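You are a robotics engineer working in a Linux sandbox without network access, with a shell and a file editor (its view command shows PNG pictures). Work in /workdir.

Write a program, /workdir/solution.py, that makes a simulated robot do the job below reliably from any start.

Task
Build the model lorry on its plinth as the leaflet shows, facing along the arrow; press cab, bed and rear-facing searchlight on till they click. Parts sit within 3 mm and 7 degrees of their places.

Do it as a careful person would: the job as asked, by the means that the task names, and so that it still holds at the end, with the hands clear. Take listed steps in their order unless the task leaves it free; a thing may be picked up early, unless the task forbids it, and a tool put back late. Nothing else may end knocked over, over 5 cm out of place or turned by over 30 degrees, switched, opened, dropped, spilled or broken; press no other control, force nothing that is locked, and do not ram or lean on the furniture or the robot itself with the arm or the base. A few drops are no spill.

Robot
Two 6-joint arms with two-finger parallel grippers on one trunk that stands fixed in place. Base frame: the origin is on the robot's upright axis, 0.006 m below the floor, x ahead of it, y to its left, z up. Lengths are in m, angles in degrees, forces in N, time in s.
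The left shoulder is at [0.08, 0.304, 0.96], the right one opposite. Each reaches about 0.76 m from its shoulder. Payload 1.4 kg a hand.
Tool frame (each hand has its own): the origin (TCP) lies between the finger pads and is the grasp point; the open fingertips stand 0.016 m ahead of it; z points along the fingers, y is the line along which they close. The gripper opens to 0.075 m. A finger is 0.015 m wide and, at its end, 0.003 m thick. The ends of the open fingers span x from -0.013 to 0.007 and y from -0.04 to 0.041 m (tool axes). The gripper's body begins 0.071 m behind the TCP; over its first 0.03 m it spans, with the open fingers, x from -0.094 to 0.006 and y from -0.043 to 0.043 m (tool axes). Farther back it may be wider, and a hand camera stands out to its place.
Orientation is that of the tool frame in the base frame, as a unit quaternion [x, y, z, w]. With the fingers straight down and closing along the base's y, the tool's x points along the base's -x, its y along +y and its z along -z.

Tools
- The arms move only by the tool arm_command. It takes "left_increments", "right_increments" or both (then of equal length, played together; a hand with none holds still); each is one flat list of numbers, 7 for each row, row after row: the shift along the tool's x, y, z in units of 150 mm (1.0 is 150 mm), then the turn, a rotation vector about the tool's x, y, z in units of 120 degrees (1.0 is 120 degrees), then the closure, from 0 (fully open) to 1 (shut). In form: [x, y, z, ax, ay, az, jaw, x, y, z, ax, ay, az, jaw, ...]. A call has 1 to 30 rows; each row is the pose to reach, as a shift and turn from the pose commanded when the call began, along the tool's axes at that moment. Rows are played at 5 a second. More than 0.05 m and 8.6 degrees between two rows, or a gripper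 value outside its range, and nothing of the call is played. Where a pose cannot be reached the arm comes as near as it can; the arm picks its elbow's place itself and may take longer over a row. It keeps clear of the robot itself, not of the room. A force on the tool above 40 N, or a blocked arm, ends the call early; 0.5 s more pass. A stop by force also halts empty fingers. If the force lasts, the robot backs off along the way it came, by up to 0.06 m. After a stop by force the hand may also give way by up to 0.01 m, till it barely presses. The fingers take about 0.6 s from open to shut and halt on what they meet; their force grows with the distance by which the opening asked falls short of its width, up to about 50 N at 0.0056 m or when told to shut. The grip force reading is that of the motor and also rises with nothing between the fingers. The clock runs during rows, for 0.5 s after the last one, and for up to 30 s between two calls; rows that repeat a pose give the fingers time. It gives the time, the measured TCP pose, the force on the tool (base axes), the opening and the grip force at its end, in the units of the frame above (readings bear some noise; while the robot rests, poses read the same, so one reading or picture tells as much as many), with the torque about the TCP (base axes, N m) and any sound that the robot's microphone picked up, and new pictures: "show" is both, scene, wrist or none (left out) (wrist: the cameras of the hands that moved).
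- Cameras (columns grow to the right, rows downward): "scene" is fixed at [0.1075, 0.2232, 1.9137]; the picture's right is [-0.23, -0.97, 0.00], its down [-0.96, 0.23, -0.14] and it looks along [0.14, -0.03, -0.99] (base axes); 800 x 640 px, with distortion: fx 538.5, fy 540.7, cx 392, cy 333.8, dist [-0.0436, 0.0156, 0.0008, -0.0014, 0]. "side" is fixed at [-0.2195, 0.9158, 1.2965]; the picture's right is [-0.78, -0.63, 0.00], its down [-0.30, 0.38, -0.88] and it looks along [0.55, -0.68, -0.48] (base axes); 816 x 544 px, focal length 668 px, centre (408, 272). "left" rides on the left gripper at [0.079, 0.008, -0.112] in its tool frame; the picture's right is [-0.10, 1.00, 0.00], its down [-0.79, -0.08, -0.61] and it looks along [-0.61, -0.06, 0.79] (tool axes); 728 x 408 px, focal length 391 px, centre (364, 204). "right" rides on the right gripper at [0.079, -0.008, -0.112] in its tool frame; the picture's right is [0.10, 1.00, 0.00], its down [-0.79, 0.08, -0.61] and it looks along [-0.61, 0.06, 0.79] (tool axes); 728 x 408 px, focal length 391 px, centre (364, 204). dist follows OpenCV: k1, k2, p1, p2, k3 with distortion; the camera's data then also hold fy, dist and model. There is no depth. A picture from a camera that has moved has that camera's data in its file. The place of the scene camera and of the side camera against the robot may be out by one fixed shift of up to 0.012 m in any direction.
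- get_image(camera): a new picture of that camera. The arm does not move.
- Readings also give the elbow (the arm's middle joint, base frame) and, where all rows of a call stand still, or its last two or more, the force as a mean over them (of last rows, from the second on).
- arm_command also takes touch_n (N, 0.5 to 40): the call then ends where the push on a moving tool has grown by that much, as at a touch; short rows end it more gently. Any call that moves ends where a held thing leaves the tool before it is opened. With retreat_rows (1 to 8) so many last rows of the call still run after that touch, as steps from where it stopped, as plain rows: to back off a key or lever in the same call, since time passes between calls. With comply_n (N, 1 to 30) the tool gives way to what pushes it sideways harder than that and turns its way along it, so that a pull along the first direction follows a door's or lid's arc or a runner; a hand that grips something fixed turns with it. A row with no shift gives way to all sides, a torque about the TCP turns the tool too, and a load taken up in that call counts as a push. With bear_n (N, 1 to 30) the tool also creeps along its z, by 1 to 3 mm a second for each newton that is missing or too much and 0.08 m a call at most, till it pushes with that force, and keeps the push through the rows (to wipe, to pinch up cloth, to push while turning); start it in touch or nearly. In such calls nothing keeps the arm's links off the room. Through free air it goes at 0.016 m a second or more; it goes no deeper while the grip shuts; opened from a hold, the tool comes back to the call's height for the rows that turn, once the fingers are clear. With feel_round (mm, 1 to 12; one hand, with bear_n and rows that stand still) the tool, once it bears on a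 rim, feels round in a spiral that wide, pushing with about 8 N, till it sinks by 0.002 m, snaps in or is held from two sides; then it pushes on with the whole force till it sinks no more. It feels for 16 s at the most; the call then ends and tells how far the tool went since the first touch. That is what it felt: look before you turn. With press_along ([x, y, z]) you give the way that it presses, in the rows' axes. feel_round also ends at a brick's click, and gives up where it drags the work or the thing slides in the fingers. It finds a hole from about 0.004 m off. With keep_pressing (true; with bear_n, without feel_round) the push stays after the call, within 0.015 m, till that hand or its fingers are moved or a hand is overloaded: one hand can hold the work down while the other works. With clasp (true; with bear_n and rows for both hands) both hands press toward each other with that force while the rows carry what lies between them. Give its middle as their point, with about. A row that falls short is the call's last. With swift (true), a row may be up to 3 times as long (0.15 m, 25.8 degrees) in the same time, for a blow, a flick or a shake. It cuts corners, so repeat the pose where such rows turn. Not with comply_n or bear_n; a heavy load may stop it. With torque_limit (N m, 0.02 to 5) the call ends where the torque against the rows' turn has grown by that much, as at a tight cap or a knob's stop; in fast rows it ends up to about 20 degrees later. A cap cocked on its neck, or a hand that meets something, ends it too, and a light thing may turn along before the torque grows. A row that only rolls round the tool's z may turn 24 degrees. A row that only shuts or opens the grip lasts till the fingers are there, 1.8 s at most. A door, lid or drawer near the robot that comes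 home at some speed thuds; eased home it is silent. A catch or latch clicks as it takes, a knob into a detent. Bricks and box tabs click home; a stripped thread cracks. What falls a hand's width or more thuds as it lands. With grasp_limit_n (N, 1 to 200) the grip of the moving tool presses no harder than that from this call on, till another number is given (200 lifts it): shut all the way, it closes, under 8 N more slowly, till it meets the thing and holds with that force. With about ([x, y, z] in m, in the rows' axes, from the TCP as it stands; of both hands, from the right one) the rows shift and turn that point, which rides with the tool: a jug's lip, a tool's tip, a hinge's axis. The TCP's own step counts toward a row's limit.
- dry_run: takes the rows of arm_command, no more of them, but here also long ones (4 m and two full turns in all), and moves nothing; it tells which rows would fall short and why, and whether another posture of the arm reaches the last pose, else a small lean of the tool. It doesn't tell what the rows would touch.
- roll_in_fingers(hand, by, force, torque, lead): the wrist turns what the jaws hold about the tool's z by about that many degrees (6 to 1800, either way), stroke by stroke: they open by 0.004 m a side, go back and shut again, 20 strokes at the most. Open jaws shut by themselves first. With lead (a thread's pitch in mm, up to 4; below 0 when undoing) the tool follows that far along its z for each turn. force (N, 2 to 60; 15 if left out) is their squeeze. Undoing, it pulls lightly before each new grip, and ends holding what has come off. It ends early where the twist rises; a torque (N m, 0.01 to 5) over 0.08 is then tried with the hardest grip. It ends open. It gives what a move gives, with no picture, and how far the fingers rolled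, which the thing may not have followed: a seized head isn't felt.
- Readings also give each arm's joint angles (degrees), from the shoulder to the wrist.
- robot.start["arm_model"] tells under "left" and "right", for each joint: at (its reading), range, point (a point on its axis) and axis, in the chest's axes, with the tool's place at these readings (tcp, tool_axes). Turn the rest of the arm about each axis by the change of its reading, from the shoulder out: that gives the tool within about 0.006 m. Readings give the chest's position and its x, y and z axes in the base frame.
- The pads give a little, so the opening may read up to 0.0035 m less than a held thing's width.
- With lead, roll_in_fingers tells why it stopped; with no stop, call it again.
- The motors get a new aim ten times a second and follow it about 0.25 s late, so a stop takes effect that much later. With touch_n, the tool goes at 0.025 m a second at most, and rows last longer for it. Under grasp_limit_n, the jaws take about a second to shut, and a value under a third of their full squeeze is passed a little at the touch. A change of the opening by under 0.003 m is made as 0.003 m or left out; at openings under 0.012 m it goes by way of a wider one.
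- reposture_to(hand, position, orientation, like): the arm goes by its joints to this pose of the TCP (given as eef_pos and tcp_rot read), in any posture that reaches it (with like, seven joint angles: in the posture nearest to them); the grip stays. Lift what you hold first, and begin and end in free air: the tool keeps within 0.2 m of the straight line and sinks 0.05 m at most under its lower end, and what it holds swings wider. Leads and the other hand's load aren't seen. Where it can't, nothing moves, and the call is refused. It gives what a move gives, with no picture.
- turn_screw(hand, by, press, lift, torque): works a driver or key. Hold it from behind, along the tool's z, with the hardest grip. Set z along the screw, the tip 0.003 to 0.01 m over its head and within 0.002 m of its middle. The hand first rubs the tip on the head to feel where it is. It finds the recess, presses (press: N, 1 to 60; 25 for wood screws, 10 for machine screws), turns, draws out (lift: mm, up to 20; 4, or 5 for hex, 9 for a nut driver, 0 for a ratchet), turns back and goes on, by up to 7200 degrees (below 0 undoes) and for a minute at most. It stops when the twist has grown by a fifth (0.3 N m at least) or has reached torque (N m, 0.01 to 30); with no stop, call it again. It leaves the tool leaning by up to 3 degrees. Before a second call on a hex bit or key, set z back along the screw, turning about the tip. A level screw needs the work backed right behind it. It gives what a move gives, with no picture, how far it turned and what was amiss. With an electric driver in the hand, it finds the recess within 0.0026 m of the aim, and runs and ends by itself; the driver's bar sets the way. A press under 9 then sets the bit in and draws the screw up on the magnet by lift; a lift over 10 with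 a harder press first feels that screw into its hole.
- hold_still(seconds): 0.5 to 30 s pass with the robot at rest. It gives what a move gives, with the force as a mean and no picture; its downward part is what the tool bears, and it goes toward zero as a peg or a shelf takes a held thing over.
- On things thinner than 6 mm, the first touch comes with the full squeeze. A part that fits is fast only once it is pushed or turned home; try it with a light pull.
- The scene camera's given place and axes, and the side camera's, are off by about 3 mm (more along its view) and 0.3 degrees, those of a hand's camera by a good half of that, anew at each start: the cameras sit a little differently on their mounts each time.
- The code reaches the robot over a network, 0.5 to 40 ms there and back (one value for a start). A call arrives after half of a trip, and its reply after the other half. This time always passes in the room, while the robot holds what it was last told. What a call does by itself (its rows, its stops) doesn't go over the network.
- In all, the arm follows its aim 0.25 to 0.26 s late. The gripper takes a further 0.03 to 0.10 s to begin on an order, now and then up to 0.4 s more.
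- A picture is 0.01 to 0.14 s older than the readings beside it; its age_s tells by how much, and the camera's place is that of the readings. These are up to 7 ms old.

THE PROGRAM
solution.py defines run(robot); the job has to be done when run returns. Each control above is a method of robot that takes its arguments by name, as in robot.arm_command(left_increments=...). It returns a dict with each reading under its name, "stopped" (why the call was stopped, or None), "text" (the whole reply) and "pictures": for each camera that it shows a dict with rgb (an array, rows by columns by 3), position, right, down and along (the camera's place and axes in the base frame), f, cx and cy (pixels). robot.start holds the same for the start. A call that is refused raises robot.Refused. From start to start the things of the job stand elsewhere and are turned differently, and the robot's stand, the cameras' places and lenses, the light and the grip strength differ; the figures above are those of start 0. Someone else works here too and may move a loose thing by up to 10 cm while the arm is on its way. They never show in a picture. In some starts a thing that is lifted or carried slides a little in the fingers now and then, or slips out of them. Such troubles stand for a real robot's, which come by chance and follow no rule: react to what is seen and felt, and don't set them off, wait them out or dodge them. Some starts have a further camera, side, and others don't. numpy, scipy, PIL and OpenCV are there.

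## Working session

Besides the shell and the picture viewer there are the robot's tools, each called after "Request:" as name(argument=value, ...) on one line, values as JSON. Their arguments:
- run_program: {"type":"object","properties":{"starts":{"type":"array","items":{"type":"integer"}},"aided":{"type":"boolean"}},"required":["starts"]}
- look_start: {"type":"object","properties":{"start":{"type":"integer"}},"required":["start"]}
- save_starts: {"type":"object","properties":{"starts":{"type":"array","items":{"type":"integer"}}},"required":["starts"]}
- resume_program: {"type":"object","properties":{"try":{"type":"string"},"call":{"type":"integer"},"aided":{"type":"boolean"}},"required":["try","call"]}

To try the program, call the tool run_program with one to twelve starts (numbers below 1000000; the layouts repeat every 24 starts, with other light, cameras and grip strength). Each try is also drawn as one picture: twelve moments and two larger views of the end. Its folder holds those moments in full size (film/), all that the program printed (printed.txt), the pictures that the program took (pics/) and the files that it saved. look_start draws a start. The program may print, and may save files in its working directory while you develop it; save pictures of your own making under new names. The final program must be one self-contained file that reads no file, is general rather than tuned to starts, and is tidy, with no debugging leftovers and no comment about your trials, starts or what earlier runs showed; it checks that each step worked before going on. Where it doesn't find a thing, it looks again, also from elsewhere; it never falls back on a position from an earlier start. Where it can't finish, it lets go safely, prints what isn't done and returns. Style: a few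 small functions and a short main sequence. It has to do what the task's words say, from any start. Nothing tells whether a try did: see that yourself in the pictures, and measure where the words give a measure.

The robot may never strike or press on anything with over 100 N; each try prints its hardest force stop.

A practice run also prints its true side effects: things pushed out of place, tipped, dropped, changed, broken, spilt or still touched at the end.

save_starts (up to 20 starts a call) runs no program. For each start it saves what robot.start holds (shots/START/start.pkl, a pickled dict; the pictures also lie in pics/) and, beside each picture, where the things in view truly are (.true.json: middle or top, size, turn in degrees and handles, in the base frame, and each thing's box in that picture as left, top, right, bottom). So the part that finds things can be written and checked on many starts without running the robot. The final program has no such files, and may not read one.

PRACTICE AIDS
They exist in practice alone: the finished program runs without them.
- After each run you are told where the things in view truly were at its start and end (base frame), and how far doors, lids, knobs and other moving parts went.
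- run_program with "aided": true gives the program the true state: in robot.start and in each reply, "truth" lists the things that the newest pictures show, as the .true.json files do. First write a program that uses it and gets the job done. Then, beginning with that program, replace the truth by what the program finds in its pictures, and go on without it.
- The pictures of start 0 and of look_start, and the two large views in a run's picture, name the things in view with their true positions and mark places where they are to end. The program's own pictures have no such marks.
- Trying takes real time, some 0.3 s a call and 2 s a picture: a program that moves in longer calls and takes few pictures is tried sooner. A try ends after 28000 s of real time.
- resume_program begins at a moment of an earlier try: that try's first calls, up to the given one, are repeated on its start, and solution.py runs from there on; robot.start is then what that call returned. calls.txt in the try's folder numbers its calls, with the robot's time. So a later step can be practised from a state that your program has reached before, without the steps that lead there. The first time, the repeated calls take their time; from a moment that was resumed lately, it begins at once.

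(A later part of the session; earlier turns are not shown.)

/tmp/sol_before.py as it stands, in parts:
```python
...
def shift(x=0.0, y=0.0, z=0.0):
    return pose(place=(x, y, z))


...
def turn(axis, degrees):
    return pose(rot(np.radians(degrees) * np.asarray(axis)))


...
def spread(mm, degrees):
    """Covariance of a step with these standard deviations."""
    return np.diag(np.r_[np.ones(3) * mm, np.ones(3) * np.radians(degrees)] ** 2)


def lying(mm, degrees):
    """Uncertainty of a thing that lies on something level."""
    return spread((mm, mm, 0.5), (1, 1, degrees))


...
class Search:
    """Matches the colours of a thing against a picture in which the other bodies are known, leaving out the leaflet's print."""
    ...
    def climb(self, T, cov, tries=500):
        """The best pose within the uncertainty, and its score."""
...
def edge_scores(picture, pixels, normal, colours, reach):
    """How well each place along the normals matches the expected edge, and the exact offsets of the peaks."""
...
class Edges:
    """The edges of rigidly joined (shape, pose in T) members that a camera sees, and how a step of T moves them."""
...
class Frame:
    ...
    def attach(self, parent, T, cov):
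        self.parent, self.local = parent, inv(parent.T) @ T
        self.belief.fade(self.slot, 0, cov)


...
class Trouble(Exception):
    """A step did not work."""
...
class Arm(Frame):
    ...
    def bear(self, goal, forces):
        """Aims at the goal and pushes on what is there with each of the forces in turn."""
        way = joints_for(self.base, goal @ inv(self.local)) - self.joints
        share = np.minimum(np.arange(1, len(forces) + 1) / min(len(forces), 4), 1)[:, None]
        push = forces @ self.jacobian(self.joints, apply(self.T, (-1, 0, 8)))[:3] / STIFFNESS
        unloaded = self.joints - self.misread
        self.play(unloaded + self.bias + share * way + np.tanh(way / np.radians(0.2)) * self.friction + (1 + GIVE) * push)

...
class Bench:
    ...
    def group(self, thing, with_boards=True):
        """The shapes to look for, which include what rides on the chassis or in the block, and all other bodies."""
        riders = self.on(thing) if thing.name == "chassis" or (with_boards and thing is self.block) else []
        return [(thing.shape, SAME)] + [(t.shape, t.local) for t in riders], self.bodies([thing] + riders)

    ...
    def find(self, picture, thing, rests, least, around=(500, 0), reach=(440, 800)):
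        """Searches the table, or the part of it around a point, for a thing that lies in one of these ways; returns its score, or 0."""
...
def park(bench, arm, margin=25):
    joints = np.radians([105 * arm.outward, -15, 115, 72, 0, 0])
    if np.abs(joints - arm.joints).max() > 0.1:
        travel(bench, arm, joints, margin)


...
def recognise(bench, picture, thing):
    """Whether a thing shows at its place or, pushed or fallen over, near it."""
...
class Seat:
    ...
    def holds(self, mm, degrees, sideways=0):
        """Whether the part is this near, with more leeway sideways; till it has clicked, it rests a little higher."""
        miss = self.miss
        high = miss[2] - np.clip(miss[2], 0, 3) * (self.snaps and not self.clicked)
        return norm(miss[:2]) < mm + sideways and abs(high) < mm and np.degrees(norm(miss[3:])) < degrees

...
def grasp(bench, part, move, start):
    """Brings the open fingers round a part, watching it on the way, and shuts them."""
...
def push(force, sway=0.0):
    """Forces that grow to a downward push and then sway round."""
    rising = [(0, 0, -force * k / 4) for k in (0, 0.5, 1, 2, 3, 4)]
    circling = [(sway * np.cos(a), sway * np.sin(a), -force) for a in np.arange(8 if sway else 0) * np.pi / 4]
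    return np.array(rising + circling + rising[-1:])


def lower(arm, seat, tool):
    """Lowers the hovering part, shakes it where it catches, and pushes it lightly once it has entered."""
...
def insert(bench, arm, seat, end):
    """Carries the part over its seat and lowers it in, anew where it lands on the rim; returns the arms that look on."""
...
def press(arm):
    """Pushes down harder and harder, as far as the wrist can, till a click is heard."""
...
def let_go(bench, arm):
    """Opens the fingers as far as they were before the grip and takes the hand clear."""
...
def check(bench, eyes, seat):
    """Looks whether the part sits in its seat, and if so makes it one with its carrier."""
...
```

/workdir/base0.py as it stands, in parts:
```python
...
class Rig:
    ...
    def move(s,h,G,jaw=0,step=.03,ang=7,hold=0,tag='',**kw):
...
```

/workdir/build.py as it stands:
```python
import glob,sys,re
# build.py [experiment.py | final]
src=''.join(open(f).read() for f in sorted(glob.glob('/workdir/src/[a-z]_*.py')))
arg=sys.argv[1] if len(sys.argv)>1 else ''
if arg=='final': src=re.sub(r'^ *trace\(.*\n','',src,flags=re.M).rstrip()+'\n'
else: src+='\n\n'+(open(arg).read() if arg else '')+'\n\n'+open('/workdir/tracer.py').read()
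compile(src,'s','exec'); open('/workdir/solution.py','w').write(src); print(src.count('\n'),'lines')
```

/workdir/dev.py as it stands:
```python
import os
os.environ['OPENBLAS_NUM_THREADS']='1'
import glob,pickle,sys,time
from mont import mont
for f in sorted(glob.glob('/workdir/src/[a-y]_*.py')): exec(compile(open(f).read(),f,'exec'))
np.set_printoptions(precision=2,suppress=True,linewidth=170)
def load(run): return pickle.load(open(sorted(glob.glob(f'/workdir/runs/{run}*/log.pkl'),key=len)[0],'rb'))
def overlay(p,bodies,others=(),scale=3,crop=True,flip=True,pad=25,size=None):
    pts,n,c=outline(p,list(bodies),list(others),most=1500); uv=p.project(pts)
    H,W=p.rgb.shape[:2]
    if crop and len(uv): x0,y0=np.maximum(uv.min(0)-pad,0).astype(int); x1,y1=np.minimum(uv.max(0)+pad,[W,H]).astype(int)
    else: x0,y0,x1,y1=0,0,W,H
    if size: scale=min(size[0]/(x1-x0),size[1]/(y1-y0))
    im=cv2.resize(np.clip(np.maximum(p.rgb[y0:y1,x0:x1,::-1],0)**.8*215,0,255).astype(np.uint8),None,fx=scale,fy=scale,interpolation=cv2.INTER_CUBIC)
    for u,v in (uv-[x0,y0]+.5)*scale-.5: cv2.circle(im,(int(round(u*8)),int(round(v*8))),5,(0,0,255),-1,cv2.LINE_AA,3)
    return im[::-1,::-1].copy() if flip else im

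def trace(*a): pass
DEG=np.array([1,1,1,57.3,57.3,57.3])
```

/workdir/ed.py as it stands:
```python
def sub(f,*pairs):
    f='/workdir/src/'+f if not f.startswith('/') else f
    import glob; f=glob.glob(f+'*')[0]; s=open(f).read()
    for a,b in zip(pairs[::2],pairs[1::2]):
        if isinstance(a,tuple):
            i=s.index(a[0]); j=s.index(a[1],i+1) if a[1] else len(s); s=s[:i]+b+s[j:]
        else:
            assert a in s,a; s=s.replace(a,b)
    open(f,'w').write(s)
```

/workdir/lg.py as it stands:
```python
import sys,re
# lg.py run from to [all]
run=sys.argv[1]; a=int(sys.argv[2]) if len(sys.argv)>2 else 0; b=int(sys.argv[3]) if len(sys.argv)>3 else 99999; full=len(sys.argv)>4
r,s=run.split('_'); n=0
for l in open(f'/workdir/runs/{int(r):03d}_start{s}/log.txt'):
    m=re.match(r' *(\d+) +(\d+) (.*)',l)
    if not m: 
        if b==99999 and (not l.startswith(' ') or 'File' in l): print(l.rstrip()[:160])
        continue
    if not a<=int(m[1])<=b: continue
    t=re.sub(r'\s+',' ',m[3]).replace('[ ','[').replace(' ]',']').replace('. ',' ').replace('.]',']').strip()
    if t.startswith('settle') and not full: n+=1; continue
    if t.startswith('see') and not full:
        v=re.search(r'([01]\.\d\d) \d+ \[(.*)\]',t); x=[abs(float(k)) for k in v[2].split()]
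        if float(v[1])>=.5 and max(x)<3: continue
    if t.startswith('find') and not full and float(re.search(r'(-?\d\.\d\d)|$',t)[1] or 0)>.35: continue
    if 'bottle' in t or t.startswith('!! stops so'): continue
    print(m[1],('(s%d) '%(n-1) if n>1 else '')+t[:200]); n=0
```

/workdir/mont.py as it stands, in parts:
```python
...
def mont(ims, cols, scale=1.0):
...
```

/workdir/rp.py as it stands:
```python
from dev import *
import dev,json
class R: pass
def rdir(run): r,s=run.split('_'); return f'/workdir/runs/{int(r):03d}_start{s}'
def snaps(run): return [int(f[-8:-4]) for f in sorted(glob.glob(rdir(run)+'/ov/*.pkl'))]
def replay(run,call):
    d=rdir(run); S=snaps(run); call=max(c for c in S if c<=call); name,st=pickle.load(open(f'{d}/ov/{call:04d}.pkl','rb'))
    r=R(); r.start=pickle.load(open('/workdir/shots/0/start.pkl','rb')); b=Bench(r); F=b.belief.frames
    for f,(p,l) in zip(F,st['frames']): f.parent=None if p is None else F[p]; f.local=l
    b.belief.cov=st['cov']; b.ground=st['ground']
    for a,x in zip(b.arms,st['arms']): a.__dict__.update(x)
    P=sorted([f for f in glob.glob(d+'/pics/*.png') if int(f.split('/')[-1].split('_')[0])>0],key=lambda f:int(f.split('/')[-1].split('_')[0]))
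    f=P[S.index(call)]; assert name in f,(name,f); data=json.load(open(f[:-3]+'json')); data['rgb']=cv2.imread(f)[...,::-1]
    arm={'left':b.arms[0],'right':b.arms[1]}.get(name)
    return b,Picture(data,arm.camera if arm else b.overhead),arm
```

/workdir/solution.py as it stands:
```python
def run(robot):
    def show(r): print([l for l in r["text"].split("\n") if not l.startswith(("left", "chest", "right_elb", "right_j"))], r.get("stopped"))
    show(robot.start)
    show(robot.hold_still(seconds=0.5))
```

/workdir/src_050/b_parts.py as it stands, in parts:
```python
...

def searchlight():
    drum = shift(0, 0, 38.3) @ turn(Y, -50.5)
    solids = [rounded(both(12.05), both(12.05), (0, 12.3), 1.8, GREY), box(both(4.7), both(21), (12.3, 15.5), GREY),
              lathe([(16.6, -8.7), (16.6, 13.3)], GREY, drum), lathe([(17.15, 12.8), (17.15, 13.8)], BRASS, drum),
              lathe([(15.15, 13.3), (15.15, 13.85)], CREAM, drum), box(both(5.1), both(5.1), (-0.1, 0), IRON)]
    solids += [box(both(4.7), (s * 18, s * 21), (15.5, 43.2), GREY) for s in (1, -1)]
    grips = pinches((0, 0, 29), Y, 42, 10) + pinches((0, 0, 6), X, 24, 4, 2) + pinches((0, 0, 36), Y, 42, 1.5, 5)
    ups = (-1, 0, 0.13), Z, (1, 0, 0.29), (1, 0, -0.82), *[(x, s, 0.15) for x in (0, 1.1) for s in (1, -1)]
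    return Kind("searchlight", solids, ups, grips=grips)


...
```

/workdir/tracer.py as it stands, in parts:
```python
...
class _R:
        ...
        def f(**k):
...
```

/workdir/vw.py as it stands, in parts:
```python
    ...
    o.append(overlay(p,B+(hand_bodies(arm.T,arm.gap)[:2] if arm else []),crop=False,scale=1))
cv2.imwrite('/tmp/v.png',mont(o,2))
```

```bash
cd /workdir && cat > /tmp/x.py <<'EOF'
from ed import sub
sub('e_',
'self.jaw, self.opening, self.clicks, self.caution, self.mishaps = 0.0, WIDEST, 0, 1, []','self.jaw, self.opening, self.clicked, self.caution, self.mishaps = 0.0, WIDEST, False, 1, []',
'self.clicks += any(','self.clicked |= any(')
sub('i_',
'''        clicks = arm.clicks
        lower(''','''        lower(''',
'if seat.snaps and arm.clicks == clicks and (','if seat.snaps and not arm.clicked and (',
'''        seat.clicked = bool(seat.snaps) and arm.clicks > clicks
''','',
'if seat.clicked or entered or','if (seat.snaps and arm.clicked) or entered or',
'''    before, start = arm.clicks, arm.T
''','''    start = arm.T
''',
'if arm.clicks > before or apart','if arm.clicked or apart',
'''    return arm.clicks > before
''','''    return arm.clicked


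@contextlib.contextmanager
def listening(arm, seat):
    """A part that is heard to click meanwhile is one with its carrier, even if the jolt stops the arm."""
    arm.clicked = False
    try:
        yield
    finally:
        if seat.snaps and arm.clicked:
            seat.clicked = True
            seat.part.attach(seat.carrier, seat.T, SEATED)
''',
('    arm, clicks = move.arm, move.arm.clicks','\n\ndef let_go'),
'''    arm = move.arm
    park(bench, arm.partner)
    with listening(arm, seat):
        grasp(bench, seat.part, move, move.start)
        arm.bear(seat.T @ inv(seat.part.local), push(7, 1.5))
        if not (arm.clicked or press(arm)):
            raise Trouble(f"the {seat.name} does not click and has to come off again")
        let_go(bench, arm)
        check(bench, [arm], seat)
''',
('    if seat.clicked or (any(map(all, seen))','\n\ndef set_aside'),
'''    if any(map(all, seen)) and seat.holds(2.7, 6.5, 1.5 * (seat.depth > 2)):
        snug = seat.carrier is bench["chassis"] and not seat.snaps
        part.attach(seat.carrier, seat.T if snug else part.T, SEATED)
''',
'''    eyes = insert(bench, move.arm, seat, move.end)
    let_go(bench, move.arm)
    check(bench, eyes, seat)
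''','''    with listening(move.arm, seat):
        eyes = insert(bench, move.arm, seat, move.end)
        let_go(bench, move.arm)
        check(bench, eyes, seat)
''',
'SEARCH_OFFSETS =','SEATED = spread(0.2, 0.3)\nSEARCH_OFFSETS =')
EOF
python3 - < /tmp/x.py && grep -n "clicks" src/*.py; python3 build.py; rm -rf runs/05[234]*/pics
cat > /tmp/y.py <<'EOF'
from rp import *
o=[]
for run,c in (('51_4008',728),('51_4008',731),('51_4008',775),('51_4008',779)):
    b,p,arm=replay(run,c); t=b['searchlight']
    s=Search(p,*b.group(t)); T0=shift(558.5,-277.7,745.9)@turn(Z,0)@t.kind.rests[0]
    T0=shift(*T0[:3,3])@turn(Z,124-np.degrees(np.arctan2(T0[1,2],T0[0,2])))@shift(*-T0[:3,3])@T0; T0[:2,3]=558.5,-277.7
    T1,sc=s.climb(T0,lying(4,3),300); f=Fit(p,s.members,T1,spread(2,(.5,.5,3)),s.others); print(c,sc,f.score,f.count,f.T[:3,3],p.rgb.max((0,1)))
    e=Edges(p,s.members,f.T,s.others); sco,off=edge_scores(p,e.pixels,e.normal,e.colours,3); v=np.minimum(3*(sco/(1+(off/1.2)**4)).max(1),1)
    uv=e.pixels; x0,y0=np.maximum(uv.min(0)-12,0).astype(int); x1,y1=(uv.max(0)+12).astype(int); k=600/max(x1-x0,y1-y0)
    im=cv2.resize(np.clip(p.rgb[y0:y1,x0:x1,::-1]*235,0,255).astype(np.uint8),None,fx=k,fy=k,interpolation=cv2.INTER_NEAREST)
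    for (a,bb),w in zip((uv-[x0,y0]+.5)*k,v): cv2.circle(im,(int(a),int(bb)),2,(0,int(200*w),int(255*(1-w))),-1)
    o.append(im[::-1,::-1].copy())
cv2.imwrite('/tmp/v.png',mont(o,2))
EOF
python3 - < /tmp/y.py; python3 lg.py 51_4008 765 800 all | grep -i "searchl" | cut -c1-150 | head -20
```

```text
src/i_work.py:14:    it comes down ahead (`aside` 1) or behind (-1). One that `snaps` is pressed on till it clicks.
2368 lines
728 0.32616588 0.3120142724633682 414.7793 [ 557.8  -277.72  758.29] [1.01 1.01 1.02]
731 0.38112643 0.3158238334214791 403.00827 [ 558.12 -277.23  757.97] [1. 1. 1.]
775 0.3856194 0.5828653594237198 557.82245 [ 558.93 -275.51  757.55] [1.02 1.02 1.03]
779 0.38743842 0.6087200123262447 553.0587 [ 558.72 -276.13  757.19] [1.04 1.03 1.05]
768 find s searchlight 0.30 0.18 0.18 [557.7 -278.7 757.2] [-1 -0 0.1]
770 find r searchlight 0.23 0.16 0.14 [559.4 -276.1 758.1] [-1 0 0.1]
770 see r searchlight 0.65 438 [-1 -1.3 -0.7 0.2 -0.6 -1.8]
770 PLAN searchlight 9.7 [('r', 42, 53)]
774 see r searchlight 0.61 556 [0.2 2 -0.8 0.1 -0 0.1]
777 see r searchlight 0.67 549 [-0 0 -0.5 0 -0 0.1]
780 see r searchlight 0.56 603 [-0.2 -0.2 -0.2 0 -0 -0]
784 see r searchlight 0.71 610 [-0 0 -0.2 0 -0.1 0]
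789 see r searchlight 0.69 800 [-0 0.1 -0 0 -0.1 -0]
790 see l searchlight 0.55 283 [0.3 -0.9 0.7 -0.3 -0.1 -0]
792 see r searchlight 0.71 815 [-0 0 -0.1 0 -0 -0]
793 see l searchlight 0.57 286 [0.1 0.1 0.1 0 0 -0]
795 see r searchlight 0.74 832 [0 -0.1 -0.2 -0.1 -0 -0]
796 see l searchlight 0.57 289 [0.1 -0.1 0.3 0.3 0.1 -0]
800 see r searchlight 0.72 831 [0 -0.1 -0.1 -0.1 -0 -0]
```

View /tmp/v.png

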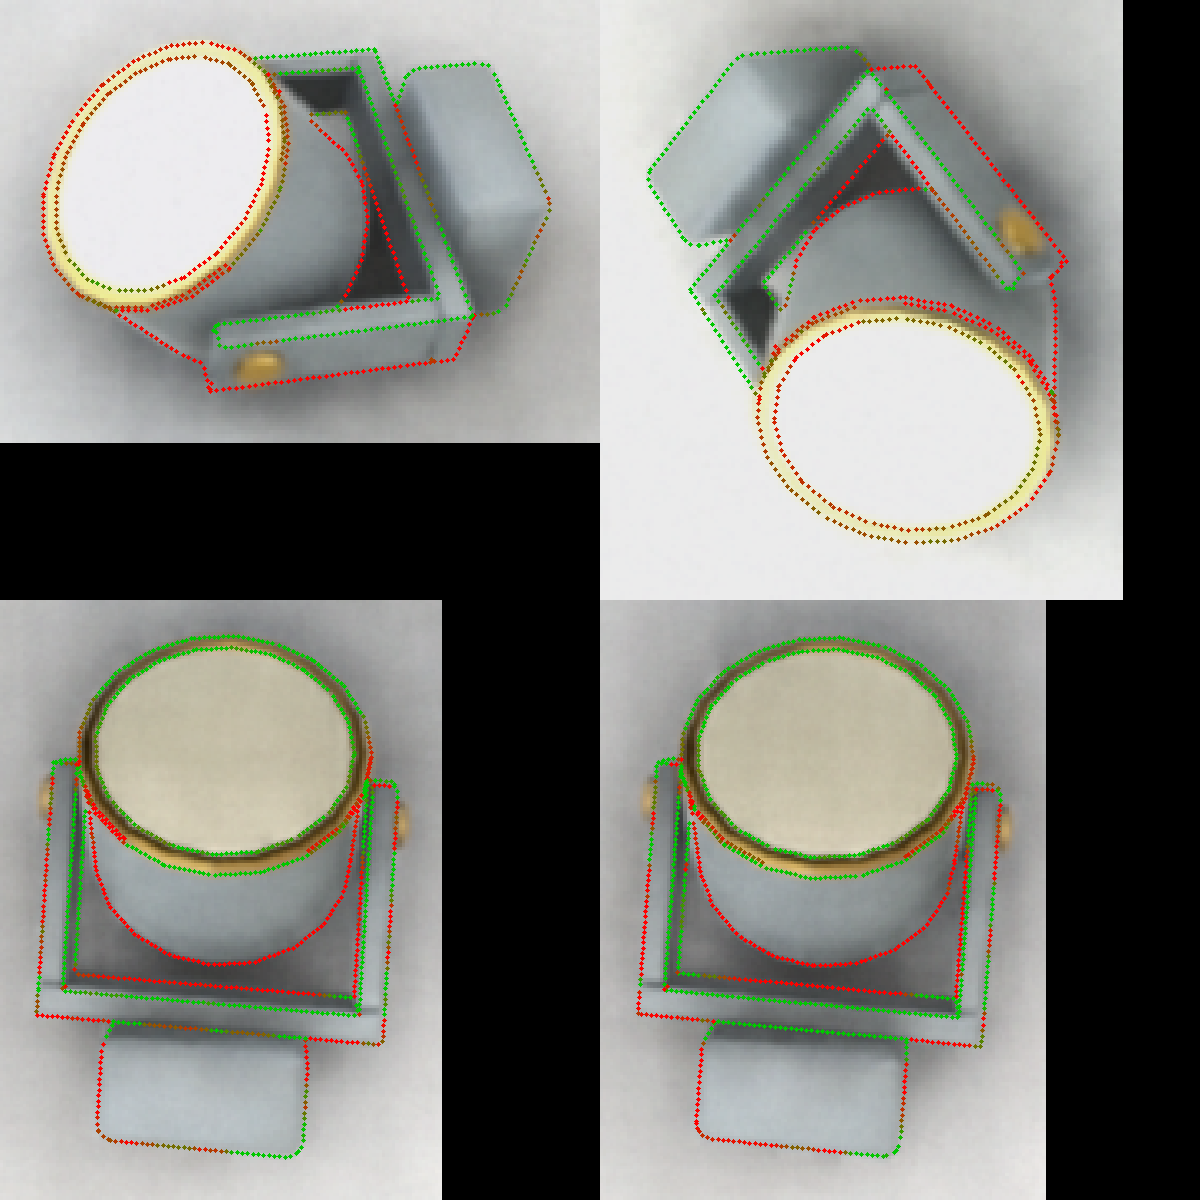

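```bash
cd /workdir && cat > /tmp/x.py <<'EOF'
from ed import sub
sub('h_',
('    searches = ([thing.rest], 0.3, 30)','        if bench.find(picture, thing, rests, least, centre, reach)'),
'''    if thing.astray:
        searches = (thing.kind.rests, 0.17, 70), (thing.kind.tilts, 0.17, 50)
    else:
        searches = ([thing.rest], 0.3, 30), (thing.kind.rests, 0.17, 70), ([thing.rest], 0.13, 30)
    for rests, least, reach in searches:
''')
EOF
python3 - < /tmp/x.py && cat > /tmp/y.py <<'EOF'
from rp import *
b,p,arm=replay('51_4008',728); t=b['searchlight']; print(recognise(b,p,t),t.T[:3,3],t.T[2,:3])
b,p,arm=replay('51_5001',338); t=b['bonnet']; print(recognise(b,p,t),t.T[:3,3],t.T[2,:3])
EOF
python3 - < /tmp/y.py; python3 build.py; rm -rf src_050; cp -r src src_055; rm -rf runs/04* runs/050*
```

```text
True [ 558.73 -277.64  757.32] [-0.99 -0.01  0.13]
True [348.23  16.79 740.65] [ 0.02 -0.    1.  ]
2371 lines
```

Request:
run_program(starts=[5011,5012,5013,5014,5015,5016,5017,5018,5019,5020,5021,5022])

```text
start 5011: the program ran to its end; ended at 1574 s after 1459 calls; force stops 1, the hardest at 40 N; side effects: none; picture: runs/055_start5011/film.png
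truly, at the start (base frame, m): wheel axle middle [0.639, -0.016, 0.764], turned -96.0 degrees; wheel axle middle [0.458, 0.056, 0.764], turned -95.0 degrees; wheel axle middle [0.623, 0.158, 0.764], turned -26.0 degrees; lorry chassis middle [0.462, 0.261, 0.761], turned -119.0 degrees; model radiator middle [0.566, -0.327, 0.763], turned -94.0 degrees; lorry bonnet middle [0.277, -0.555, 0.761], turned -22.0 degrees; spare wheel middle [0.367, -0.075, 0.75], turned 84.0 degrees; side board middle [0.489, -0.412, 0.765], turned -125.0 degrees; side board middle [0.519, -0.432, 0.765], turned -125.0 degrees; tail board middle [0.548, -0.453, 0.765], turned -125.0 degrees; lorry cab middle [0.47, -0.572, 0.767], turned -120.0 degrees; lorry bed middle [0.364, -0.413, 0.768], turned 32.0 degrees; searchlight middle [0.374, -0.241, 0.761], turned -5.0 degrees; slotted block middle [0.519, -0.432, 0.752], turned -125.0 degrees
truly, at the end (base frame, m): wheel axle middle [0.536, -0.086, 0.779], turned -102.0 degrees; wheel axle middle [0.501, -0.247, 0.779], turned -102.0 degrees; wheel axle middle [0.511, -0.199, 0.779], turned -102.0 degrees; lorry chassis middle [0.52, -0.156, 0.791], turned -102.0 degrees; model radiator middle [0.542, -0.056, 0.819], turned -102.0 degrees; lorry bonnet middle [0.535, -0.088, 0.817], turned 77.0 degrees; spare wheel middle [0.501, -0.238, 0.822], turned 21.0 degrees; side board middle [0.545, -0.226, 0.829], turned 78.0 degrees; side board middle [0.467, -0.209, 0.829], turned -102.0 degrees; tail board middle [0.494, -0.272, 0.829], turned -12.0 degrees; lorry cab middle [0.525, -0.133, 0.832], turned -103.0 degrees; lorry bed middle [0.506, -0.22, 0.824], turned -102.0 degrees; searchlight middle [0.51, -0.2, 0.861], turned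 -102.0 degrees
Setback: the right arm was stopped: stopped in row 1 (right hand): the force on the tool passed its limit at 40 N (the readings are from after the stop); the commanded pose is now the measured one
The lorry is built.

start 5012: the program ran to its end; ended at 1879 s after 900 calls; force stops 0; side effects: none; picture: runs/055_start5012/film.png
truly, at the start (base frame, m): wheel axle middle [0.429, 0.198, 0.761], turned 38.0 degrees; wheel axle middle [0.347, 0.049, 0.761], turned 18.0 degrees; wheel axle middle [0.412, 0.32, 0.761], turned -166.0 degrees; lorry chassis middle [0.208, 0.32, 0.758], turned -49.0 degrees; model radiator middle [0.497, -0.514, 0.76], turned 102.0 degrees; lorry bonnet middle [0.36, -0.467, 0.758], turned 164.0 degrees; spare wheel middle [0.43, -0.24, 0.747], turned -3.0 degrees; side board middle [0.524, -0.31, 0.762], turned -106.0 degrees; side board middle [0.559, -0.319, 0.762], turned -106.0 degrees; tail board middle [0.594, -0.329, 0.762], turned -106.0 degrees; lorry cab middle [0.361, -0.135, 0.764], turned 21.0 degrees; lorry bed middle [0.418, -0.345, 0.765], turned 9.0 degrees; searchlight middle [0.534, -0.208, 0.758], turned -83.0 degrees; slotted block middle [0.559, -0.319, 0.749], turned -106.0 degrees
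truly, at the end (base frame, m): wheel axle middle [0.48, -0.116, 0.775], turned 104.0 degrees; wheel axle middle [0.442, 0.043, 0.775], turned 104.0 degrees; wheel axle middle [0.47, -0.072, 0.775], turned -77.0 degrees; lorry chassis middle [0.214, 0.319, 0.758], turned -48.0 degrees; model radiator middle [0.497, -0.514, 0.76], turned 102.0 degrees; lorry bonnet middle [0.36, -0.467, 0.758], turned 164.0 degrees; spare wheel middle [0.43, -0.24, 0.747], turned -3.0 degrees; side board middle [0.524, -0.31, 0.762], turned -106.0 degrees; side board middle [0.559, -0.319, 0.762], turned -106.0 degrees; tail board middle [0.594, -0.329, 0.762], turned -106.0 degrees; lorry cab middle [0.361, -0.135, 0.764], turned 21.0 degrees; lorry bed middle [0.418, -0.345, 0.765], turned 9.0 degrees; searchlight middle [0.534, -0.208, 0.758], turned -83.0 degrees
Setback: the chassis is not to be found
Setback: the chassis is not to be found
Setback: the chassis is not to be found
Setback: no clear way for the left arm
Setback: no clear way for the left arm
Setback: no clear way for the left arm
Setback: no clear way for the left arm
Setback: no clear way for the left arm
Setback: no clear way for the left arm
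Setback: no clear way for the left arm
Setback: no clear way for the left arm
Setback: no clear way for the left arm
Setback: no clear way for the left arm
Not done: chassis, bonnet, radiator, cab, bed, spare wheel, side board, side board, tail board, searchlight

start 5013: the program ran to its end; ended at 1500 s after 1377 calls; force stops 0; side effects: none; picture: runs/055_start5013/film.png
truly, at the start (base frame, m): wheel axle middle [0.62, 0.295, 0.769], turned -81.0 degrees; wheel axle middle [0.483, 0.162, 0.769], turned 114.0 degrees; wheel axle middle [0.59, 0.446, 0.769], turned 157.0 degrees; lorry chassis middle [0.42, 0.416, 0.765], turned 67.0 degrees; model radiator middle [0.357, -0.002, 0.768], turned 62.0 degrees; lorry bonnet middle [0.346, 0.121, 0.766], turned 58.0 degrees; spare wheel middle [0.413, 0.066, 0.755], turned -93.0 degrees; side board middle [0.558, -0.202, 0.77], turned -98.0 degrees; side board middle [0.594, -0.208, 0.77], turned -98.0 degrees; tail board middle [0.63, -0.213, 0.77], turned -98.0 degrees; lorry cab middle [0.543, -0.424, 0.771], turned -29.0 degrees; lorry bed middle [0.404, -0.233, 0.773], turned 121.0 degrees; searchlight middle [0.313, -0.375, 0.765], turned 118.0 degrees
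truly, at the end (base frame, m): wheel axle middle [0.525, -0.07, 0.783], turned -95.0 degrees; wheel axle middle [0.538, 0.094, 0.783], turned 85.0 degrees; wheel axle middle [0.528, -0.022, 0.783], turned 85.0 degrees; lorry chassis middle [0.532, 0.021, 0.794], turned -95.0 degrees; model radiator middle [0.54, 0.124, 0.823], turned -95.0 degrees; lorry bonnet middle [0.537, 0.09, 0.821], turned 85.0 degrees; spare wheel middle [0.524, -0.062, 0.826], turned 32.0 degrees; side board middle [0.567, -0.045, 0.833], turned -95.0 degrees; side board middle [0.487, -0.038, 0.833], turned -95.0 degrees; tail board middle [0.522, -0.097, 0.833], turned 175.0 degrees; lorry cab middle [0.534, 0.045, 0.836], turned -95.0 degrees; lorry bed middle [0.527, -0.044, 0.828], turned -95.0 degrees; searchlight middle [0.528, -0.022, 0.865], turned -95.0 degrees
The lorry is built.

start 5014: the program ran to its end; ended at 1598 s after 1504 calls; force stops 0; side effects: none; picture: runs/055_start5014/film.png
truly, at the start (base frame, m): wheel axle middle [0.655, 0.231, 0.77], turned -55.0 degrees; wheel axle middle [0.71, 0.327, 0.77], turned 89.0 degrees; wheel axle middle [0.686, 0.484, 0.77], turned -126.0 degrees; lorry chassis middle [0.452, 0.295, 0.767], turned -113.0 degrees; model radiator middle [0.461, -0.216, 0.769], turned -56.0 degrees; lorry bonnet middle [0.292, -0.185, 0.767], turned 159.0 degrees; spare wheel middle [0.44, 0.048, 0.756], turned -159.0 degrees; side board middle [0.553, -0.179, 0.771], turned -136.0 degrees; side board middle [0.578, -0.205, 0.771], turned -136.0 degrees; tail board middle [0.603, -0.231, 0.771], turned -136.0 degrees; lorry cab middle [0.382, -0.413, 0.773], turned 136.0 degrees; lorry bed middle [0.369, -0.081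, 0.774], turned -98.0 degrees; searchlight middle [0.28, -0.408, 0.767], turned 6.0 degrees
truly, at the end (base frame, m): wheel axle middle [0.587, 0.089, 0.784], turned -105.0 degrees; wheel axle middle [0.545, -0.07, 0.784], turned 75.0 degrees; wheel axle middle [0.557, -0.024, 0.784], turned -105.0 degrees; lorry chassis middle [0.568, 0.02, 0.796], turned -105.0 degrees; model radiator middle [0.595, 0.119, 0.825], turned -105.0 degrees; lorry bonnet middle [0.586, 0.087, 0.823], turned -105.0 degrees; spare wheel middle [0.546, -0.062, 0.828], turned -173.0 degrees; side board middle [0.591, -0.052, 0.835], turned -105.0 degrees; side board middle [0.514, -0.031, 0.835], turned -105.0 degrees; tail board middle [0.537, -0.096, 0.835], turned 165.0 degrees; lorry cab middle [0.574, 0.042, 0.838], turned -104.0 degrees; lorry bed middle [0.552, -0.044, 0.83], turned -105.0 degrees; searchlight middle [0.557, -0.023, 0.866], turned -105.0 degrees
The lorry is built.

start 5015: the program ran to its end; ended at 1417 s after 1311 calls; force stops 0; side effects: none; picture: runs/055_start5015/film.png
truly, at the start (base frame, m): wheel axle middle [0.456, 0.503, 0.759], turned 164.0 degrees; wheel axle middle [0.479, 0.232, 0.759], turned 86.0 degrees; wheel axle middle [0.358, 0.042, 0.759], turned -9.0 degrees; lorry chassis middle [0.29, 0.318, 0.755], turned -98.0 degrees; model radiator middle [0.577, -0.551, 0.758], turned 106.0 degrees; lorry bonnet middle [0.483, -0.255, 0.756], turned -64.0 degrees; spare wheel middle [0.273, -0.064, 0.745], turned -125.0 degrees; side board middle [0.554, -0.301, 0.76], turned -79.0 degrees; side board middle [0.59, -0.295, 0.76], turned -79.0 degrees; tail board middle [0.625, -0.288, 0.76], turned -79.0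 degrees; lorry cab middle [0.355, -0.363, 0.761], turned 101.0 degrees; lorry bed middle [0.352, -0.189, 0.763], turned -79.0 degrees; searchlight middle [0.479, -0.361, 0.755], turned -26.0 degrees; slotted block middle [0.59, -0.295, 0.746], turned -79.0 degrees; leaflet middle [0.691, 0.09, 0.87], turned -76.0 degrees
truly, at the end (base frame, m): wheel axle middle [0.474, -0.068, 0.773], turned 94.0 degrees; wheel axle middle [0.477, -0.115, 0.773], turned 94.0 degrees; wheel axle middle [0.467, 0.048, 0.773], turned 94.0 degrees; lorry chassis middle [0.471, -0.024, 0.784], turned -86.0 degrees; model radiator middle [0.464, 0.078, 0.813], turned -86.0 degrees; lorry bonnet middle [0.466, 0.045, 0.811], turned -86.0 degrees; spare wheel middle [0.476, -0.108, 0.816], turned -13.0 degrees; side board middle [0.515, -0.084, 0.823], turned 94.0 degrees; side board middle [0.435, -0.089, 0.823], turned -86.0 degrees; tail board middle [0.478, -0.144, 0.823], turned -176.0 degrees; lorry cab middle [0.469, -0.001, 0.826], turned -86.0 degrees; lorry bed middle [0.475, -0.089, 0.818], turned -86.0 degrees; searchlight middle [0.474, -0.068, 0.855], turned -86.0 degrees
The lorry is built.

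start 5016: the program ran to its end; ended at 1539 s after 1365 calls; force stops 0; side effects: none; picture: runs/055_start5016/film.png
truly, at the start (base frame, m): wheel axle middle [0.264, 0.182, 0.753], turned 6.0 degrees; wheel axle middle [0.452, 0.456, 0.753], turned 127.0 degrees; wheel axle middle [0.452, 0.626, 0.753], turned 0.0 degrees; lorry chassis middle [0.252, 0.461, 0.75], turned -75.0 degrees; model radiator middle [0.577, 0.029, 0.752], turned 88.0 degrees; lorry bonnet middle [0.455, -0.31, 0.75], turned 100.0 degrees; spare wheel middle [0.113, 0.498, 0.739], turned -135.0 degrees; side board middle [0.532, -0.09, 0.754], turned -100.0 degrees; side board middle [0.568, -0.097, 0.754], turned -100.0 degrees; tail board middle [0.603, -0.103, 0.754], turned -100.0 degrees; lorry cab middle [0.363, -0.183, 0.756], turned 162.0 degrees; lorry bed middle [0.358, 0.019, 0.758], turned 142.0 degrees; searchlight middle [0.545, -0.25, 0.75], turned -56.0 degrees; slotted block middle [0.568, -0.097, 0.741], turned -100.0 degrees; leaflet middle [0.689, 0.324, 0.865], turned -75.0 degrees
truly, at the end (base frame, m): wheel axle middle [0.396, 0.277, 0.767], turned 104.0 degrees; wheel axle middle [0.436, 0.118, 0.767], turned 104.0 degrees; wheel axle middle [0.425, 0.165, 0.767], turned -76.0 degrees; lorry chassis middle [0.413, 0.208, 0.779], turned -76.0 degrees; model radiator middle [0.388, 0.307, 0.807], turned -76.0 degrees; lorry bonnet middle [0.396, 0.275, 0.805], turned 104.0 degrees; spare wheel middle [0.434, 0.126, 0.811], turned 74.0 degrees; side board middle [0.468, 0.156, 0.818], turned -76.0 degrees; side board middle [0.39, 0.136, 0.818], turned -76.0 degrees; tail board middle [0.442, 0.092, 0.818], turned 14.0 degrees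; lorry cab middle [0.408, 0.23, 0.821], turned -76.0 degrees; lorry bed middle [0.43, 0.144, 0.813], turned -76.0 degrees; searchlight middle [0.424, 0.165, 0.849], turned -76.0 degrees
The lorry is built.

start 5017: the program ran to its end; ended at 2143 s after 1791 calls; force stops 0; side effects: none; picture: runs/055_start5017/film.png
truly, at the start (base frame, m): wheel axle middle [0.405, 0.188, 0.758], turned -84.0 degrees; wheel axle middle [0.484, 0.314, 0.758], turned 82.0 degrees; wheel axle middle [0.494, 0.439, 0.758], turned -153.0 degrees; lorry chassis middle [0.24, 0.326, 0.755], turned -75.0 degrees; model radiator middle [0.216, -0.036, 0.757], turned 108.0 degrees; lorry bonnet middle [0.32, -0.06, 0.755], turned -103.0 degrees; spare wheel middle [0.512, 0.053, 0.744], turned 174.0 degrees; side board middle [0.517, -0.289, 0.759], turned -89.0 degrees; side board middle [0.553, -0.289, 0.759], turned -89.0 degrees; tail board middle [0.589, -0.288, 0.759], turned -89.0 degrees; lorry cab middle [0.39, -0.296, 0.761], turned -6.0 degrees; lorry bed middle [0.258, -0.234, 0.762], turned 69.0 degrees; searchlight middle [0.417, -0.396, 0.755], turned -76.0 degrees; slotted block middle [0.553, -0.289, 0.746], turned -89.0 degrees; leaflet middle [0.705, -0.041, 0.87], turned -84.0 degrees
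truly, at the end (base frame, m): wheel axle middle [0.47, -0.018, 0.766], turned 90.0 degrees; wheel axle middle [0.451, -0.21, 0.759], turned -42.0 degrees; wheel axle middle [0.56, -0.133, 0.759], turned 97.0 degrees; lorry chassis middle [0.481, -0.422, 0.759], turned 179.0 degrees; model radiator middle [0.583, -0.423, 0.792], turned 179.0 degrees; lorry bonnet middle [0.55, -0.422, 0.788], turned 179.0 degrees; spare wheel middle [0.397, -0.418, 0.788], turned 73.0 degrees; side board middle [0.417, -0.458, 0.797], turned 179.0 degrees; side board middle [0.419, -0.378, 0.794], turned 179.0 degrees; tail board middle [0.361, -0.417, 0.794], turned -91.0 degrees; lorry cab middle [0.503, -0.42, 0.803], turned 179.0 degrees; lorry bed middle [0.415, -0.419, 0.791], turned 179.0 degrees; searchlight middle [0.435, -0.418, 0.829], turned 176.0 degrees
Setback: the searchlight does not click and has to come off again
Setback: the bonnet is not where it was
Setback: the bonnet is not where it was
Setback: the bonnet is not where it was
Setback: the bonnet is not where it was
Setback: the bonnet is not where it was
Setback: the bonnet is not where it was
Setback: the bonnet is not where it was
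Setback: no clear way for the right arm
Setback: the bonnet is not where it was
Not done: bonnet, radiator, spare wheel, side board, side board, tail board, searchlight

start 5018: the program ran to its end; ended at 1547 s after 1419 calls; force stops 0; side effects: none; picture: runs/055_start5018/film.png
truly, at the start (base frame, m): wheel axle middle [0.561, 0.188, 0.758], turned 67.0 degrees; wheel axle middle [0.48, 0.278, 0.758], turned -98.0 degrees; wheel axle middle [0.475, 0.385, 0.758], turned -166.0 degrees; lorry chassis middle [0.329, 0.327, 0.754], turned -84.0 degrees; model radiator middle [0.454, -0.306, 0.757], turned 28.0 degrees; lorry bonnet middle [0.37, -0.345, 0.755], turned -14.0 degrees; spare wheel middle [0.585, 0.279, 0.744], turned 75.0 degrees; side board middle [0.528, -0.266, 0.759], turned -75.0 degrees; side board middle [0.563, -0.256, 0.759], turned -75.0 degrees; tail board middle [0.597, -0.247, 0.759], turned -75.0 degrees; lorry cab middle [0.586, -0.449, 0.76], turned 123.0 degrees; lorry bed middle [0.359, -0.064, 0.762], turned 74.0 degrees; searchlight middle [0.341, -0.244, 0.754], turned 135.0 degrees; slotted block middle [0.563, -0.256, 0.745], turned -75.0 degrees
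truly, at the end (base frame, m): wheel axle middle [0.51, 0.11, 0.772], turned 94.0 degrees; wheel axle middle [0.52, -0.054, 0.772], turned -86.0 degrees; wheel axle middle [0.517, -0.006, 0.772], turned -86.0 degrees; lorry chassis middle [0.514, 0.038, 0.783], turned -86.0 degrees; model radiator middle [0.507, 0.14, 0.812], turned -86.0 degrees; lorry bonnet middle [0.509, 0.107, 0.81], turned -86.0 degrees; spare wheel middle [0.519, -0.045, 0.815], turned 28.0 degrees; side board middle [0.477, -0.028, 0.822], turned 94.0 degrees; side board middle [0.558, -0.022, 0.822], turned 94.0 degrees; tail board middle [0.522, -0.081, 0.822], turned 4.0 degrees; lorry cab middle [0.512, 0.061, 0.825], turned -86.0 degrees; lorry bed middle [0.518, -0.028, 0.817], turned -86.0 degrees; searchlight middle [0.517, -0.006, 0.854], turned -85.0 degrees
The lorry is built.

start 5019: the program ran to its end; ended at 1859 s after 1758 calls; force stops 0; side effects: none; picture: runs/055_start5019/film.png
truly, at the start (base frame, m): wheel axle middle [0.381, 0.343, 0.769], turned 99.0 degrees; wheel axle middle [0.668, 0.094, 0.769], turned -158.0 degrees; wheel axle middle [0.57, 0.462, 0.769], turned -90.0 degrees; lorry chassis middle [0.385, 0.178, 0.766], turned 86.0 degrees; model radiator middle [0.529, -0.324, 0.768], turned -79.0 degrees; lorry bonnet middle [0.426, -0.007, 0.766], turned -122.0 degrees; spare wheel middle [0.562, 0.344, 0.755], turned 117.0 degrees; side board middle [0.693, -0.208, 0.77], turned -66.0 degrees; side board middle [0.726, -0.193, 0.77], turned -66.0 degrees; tail board middle [0.759, -0.179, 0.77], turned -66.0 degrees; lorry cab middle [0.454, -0.444, 0.772], turned -85.0 degrees; lorry bed middle [0.384, -0.271, 0.773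], turned 92.0 degrees; searchlight middle [0.718, -0.37, 0.766], turned -21.0 degrees
truly, at the end (base frame, m): wheel axle middle [0.557, -0.075, 0.783], turned 95.0 degrees; wheel axle middle [0.544, 0.088, 0.783], turned -85.0 degrees; wheel axle middle [0.553, -0.027, 0.783], turned -85.0 degrees; lorry chassis middle [0.549, 0.017, 0.795], turned -85.0 degrees; model radiator middle [0.541, 0.119, 0.823], turned -85.0 degrees; lorry bonnet middle [0.543, 0.086, 0.821], turned -85.0 degrees; spare wheel middle [0.555, -0.066, 0.826], turned 96.0 degrees; side board middle [0.595, -0.042, 0.833], turned -86.0 degrees; side board middle [0.514, -0.049, 0.833], turned -86.0 degrees; tail board middle [0.559, -0.102, 0.833], turned 5.0 degrees; lorry cab middle [0.547, 0.04, 0.836], turned -86.0 degrees; lorry bed middle [0.555, -0.048, 0.828], turned -86.0 degrees; searchlight middle [0.553, -0.027, 0.865], turned -87.0 degrees
Setback: no way to bring the side board to its place
The lorry is built.

start 5020: the program ran to its end; ended at 1573 s after 1386 calls; force stops 0; side effects: none; picture: runs/055_start5020/film.png
truly, at the start (base frame, m): wheel axle middle [0.392, -0.114, 0.752], turned -122.0 degrees; wheel axle middle [0.751, 0.241, 0.752], turned 173.0 degrees; wheel axle middle [0.618, 0.121, 0.752], turned 24.0 degrees; lorry chassis middle [0.536, 0.345, 0.748], turned -84.0 degrees; model radiator middle [0.416, -0.482, 0.751], turned 94.0 degrees; lorry bonnet middle [0.637, -0.17, 0.749], turned -136.0 degrees; spare wheel middle [0.485, 0.128, 0.738], turned -151.0 degrees; side board middle [0.505, -0.342, 0.753], turned -90.0 degrees; side board middle [0.541, -0.342, 0.753], turned -90.0 degrees; tail board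 middle [0.577, -0.343, 0.753], turned -90.0 degrees; lorry cab middle [0.52, -0.471, 0.754], turned 157.0 degrees; lorry bed middle [0.399, -0.261, 0.756], turned -65.0 degrees; searchlight middle [0.295, -0.419, 0.748], turned -113.0 degrees; slotted block middle [0.541, -0.342, 0.739], turned -90.0 degrees
truly, at the end (base frame, m): wheel axle middle [0.532, -0.166, 0.766], turned -101.0 degrees; wheel axle middle [0.541, -0.119, 0.766], turned 79.0 degrees; wheel axle middle [0.564, -0.005, 0.766], turned 79.0 degrees; lorry chassis middle [0.549, -0.076, 0.777], turned -101.0 degrees; model radiator middle [0.569, 0.025, 0.806], turned -101.0 degrees; lorry bonnet middle [0.562, -0.008, 0.804], turned -101.0 degrees; spare wheel middle [0.533, -0.158, 0.809], turned -171.0 degrees; side board middle [0.498, -0.129, 0.816], turned 78.0 degrees; side board middle [0.576, -0.146, 0.816], turned 78.0 degrees; tail board middle [0.525, -0.193, 0.816], turned -12.0 degrees; lorry cab middle [0.554, -0.053, 0.819], turned -101.0 degrees; lorry bed middle [0.537, -0.14, 0.811], turned -102.0 degrees; searchlight middle [0.541, -0.119, 0.848], turned -102.0 degrees
Setback: the left arm was stopped: stopped in row 6 (left hand): the held thing left the tool; the commanded pose is now the measured one
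The lorry is built.

start 5021: the program ran to its end; ended at 1599 s after 1471 calls; force stops 0; side effects: none; picture: runs/055_start5021/film.png
truly, at the start (base frame, m): wheel axle middle [0.72, 0.293, 0.751], turned 92.0 degrees; wheel axle middle [0.504, 0.047, 0.751], turned -106.0 degrees; wheel axle middle [0.618, 0.209, 0.751], turned -118.0 degrees; lorry chassis middle [0.36, 0.235, 0.748], turned -94.0 degrees; model radiator middle [0.358, -0.504, 0.75], turned -179.0 degrees; lorry bonnet middle [0.246, -0.486, 0.748], turned -147.0 degrees; spare wheel middle [0.374, -0.008, 0.737], turned -132.0 degrees; side board middle [0.441, -0.426, 0.752], turned -77.0 degrees; side board middle [0.476, -0.418, 0.752], turned -77.0 degrees; tail board middle [0.512, -0.409, 0.752], turned -77.0 degrees; lorry cab middle [0.36, -0.335, 0.754], turned 134.0 degrees; lorry bed middle [0.318, -0.197, 0.755], turned -99.0 degrees; searchlight middle [0.558, -0.266, 0.748], turned 66.0 degrees; slotted block middle [0.476, -0.418, 0.739], turned -77.0 degrees
truly, at the end (base frame, m): wheel axle middle [0.46, -0.161, 0.765], turned 79.0 degrees; wheel axle middle [0.481, -0.047, 0.765], turned -100.0 degrees; wheel axle middle [0.451, -0.209, 0.765], turned -101.0 degrees; lorry chassis middle [0.467, -0.118, 0.777], turned -101.0 degrees; model radiator middle [0.486, -0.017, 0.805], turned -101.0 degrees; lorry bonnet middle [0.48, -0.05, 0.803], turned -101.0 degrees; spare wheel middle [0.451, -0.2, 0.808], turned -159.0 degrees; side board middle [0.416, -0.173, 0.815], turned 79.0 degrees; side board middle [0.495, -0.187, 0.815], turned 79.0 degrees; tail board middle [0.446, -0.235, 0.815], turned -11.0 degrees; lorry cab middle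 [0.471, -0.095, 0.818], turned -101.0 degrees; lorry bed middle [0.455, -0.182, 0.81], turned -101.0 degrees; searchlight middle [0.459, -0.161, 0.847], turned -100.0 degrees
Setback: the right arm was stopped: stopped in row 7 (right hand): the held thing left the tool; the commanded pose is now the measured one
Setback: the left arm was stopped: stopped in row 7 (left hand): the held thing left the tool; the commanded pose is now the measured one
Setback: the right arm was stopped: stopped in row 7 (right hand): the held thing left the tool; the commanded pose is now the measured one
The lorry is built.

start 5022: the program ran to its end; ended at 1773 s after 1590 calls; force stops 0; side effects: none; picture: runs/055_start5022/film.png
truly, at the start (base frame, m): wheel axle middle [0.425, 0.297, 0.768], turned -167.0 degrees; wheel axle middle [0.526, 0.339, 0.768], turned -178.0 degrees; wheel axle middle [0.503, 0.553, 0.768], turned 25.0 degrees; lorry chassis middle [0.258, 0.356, 0.764], turned -84.0 degrees; model radiator middle [0.455, -0.369, 0.767], turned 50.0 degrees; lorry bonnet middle [0.374, -0.393, 0.765], turned -178.0 degrees; spare wheel middle [0.337, 0.044, 0.754], turned 66.0 degrees; side board middle [0.607, -0.167, 0.769], turned -86.0 degrees; side board middle [0.643, -0.165, 0.769], turned -86.0 degrees; tail board middle [0.679, -0.162, 0.769], turned -86.0 degrees; lorry cab middle [0.429, -0.253, 0.771], turned 99.0 degrees; lorry bed middle [0.304, -0.267, 0.772], turned 31.0 degrees; searchlight middle [0.571, -0.273, 0.765], turned 13.0 degrees
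truly, at the end (base frame, m): wheel axle middle [0.438, 0.129, 0.782], turned -85.0 degrees; wheel axle middle [0.452, -0.035, 0.782], turned 95.0 degrees; wheel axle middle [0.448, 0.013, 0.782], turned -85.0 degrees; lorry chassis middle [0.444, 0.056, 0.793], turned -85.0 degrees; model radiator middle [0.435, 0.158, 0.822], turned -85.0 degrees; lorry bonnet middle [0.438, 0.125, 0.82], turned -85.0 degrees; spare wheel middle [0.45, -0.026, 0.825], turned 59.0 degrees; side board middle [0.489, -0.003, 0.832], turned -85.0 degrees; side board middle [0.409, -0.009, 0.832], turned -85.0 degrees; tail board middle [0.453, -0.063, 0.832], turned -175.0 degrees; lorry cab middle [0.442, 0.08, 0.835], turned -86.0 degrees; lorry bed middle [0.449, -0.009, 0.827], turned -85.0 degrees; searchlight middle [0.447, 0.013, 0.864], turned -85.0 degrees
Setback: no hand gets at the slotted block
The lorry is built.
```

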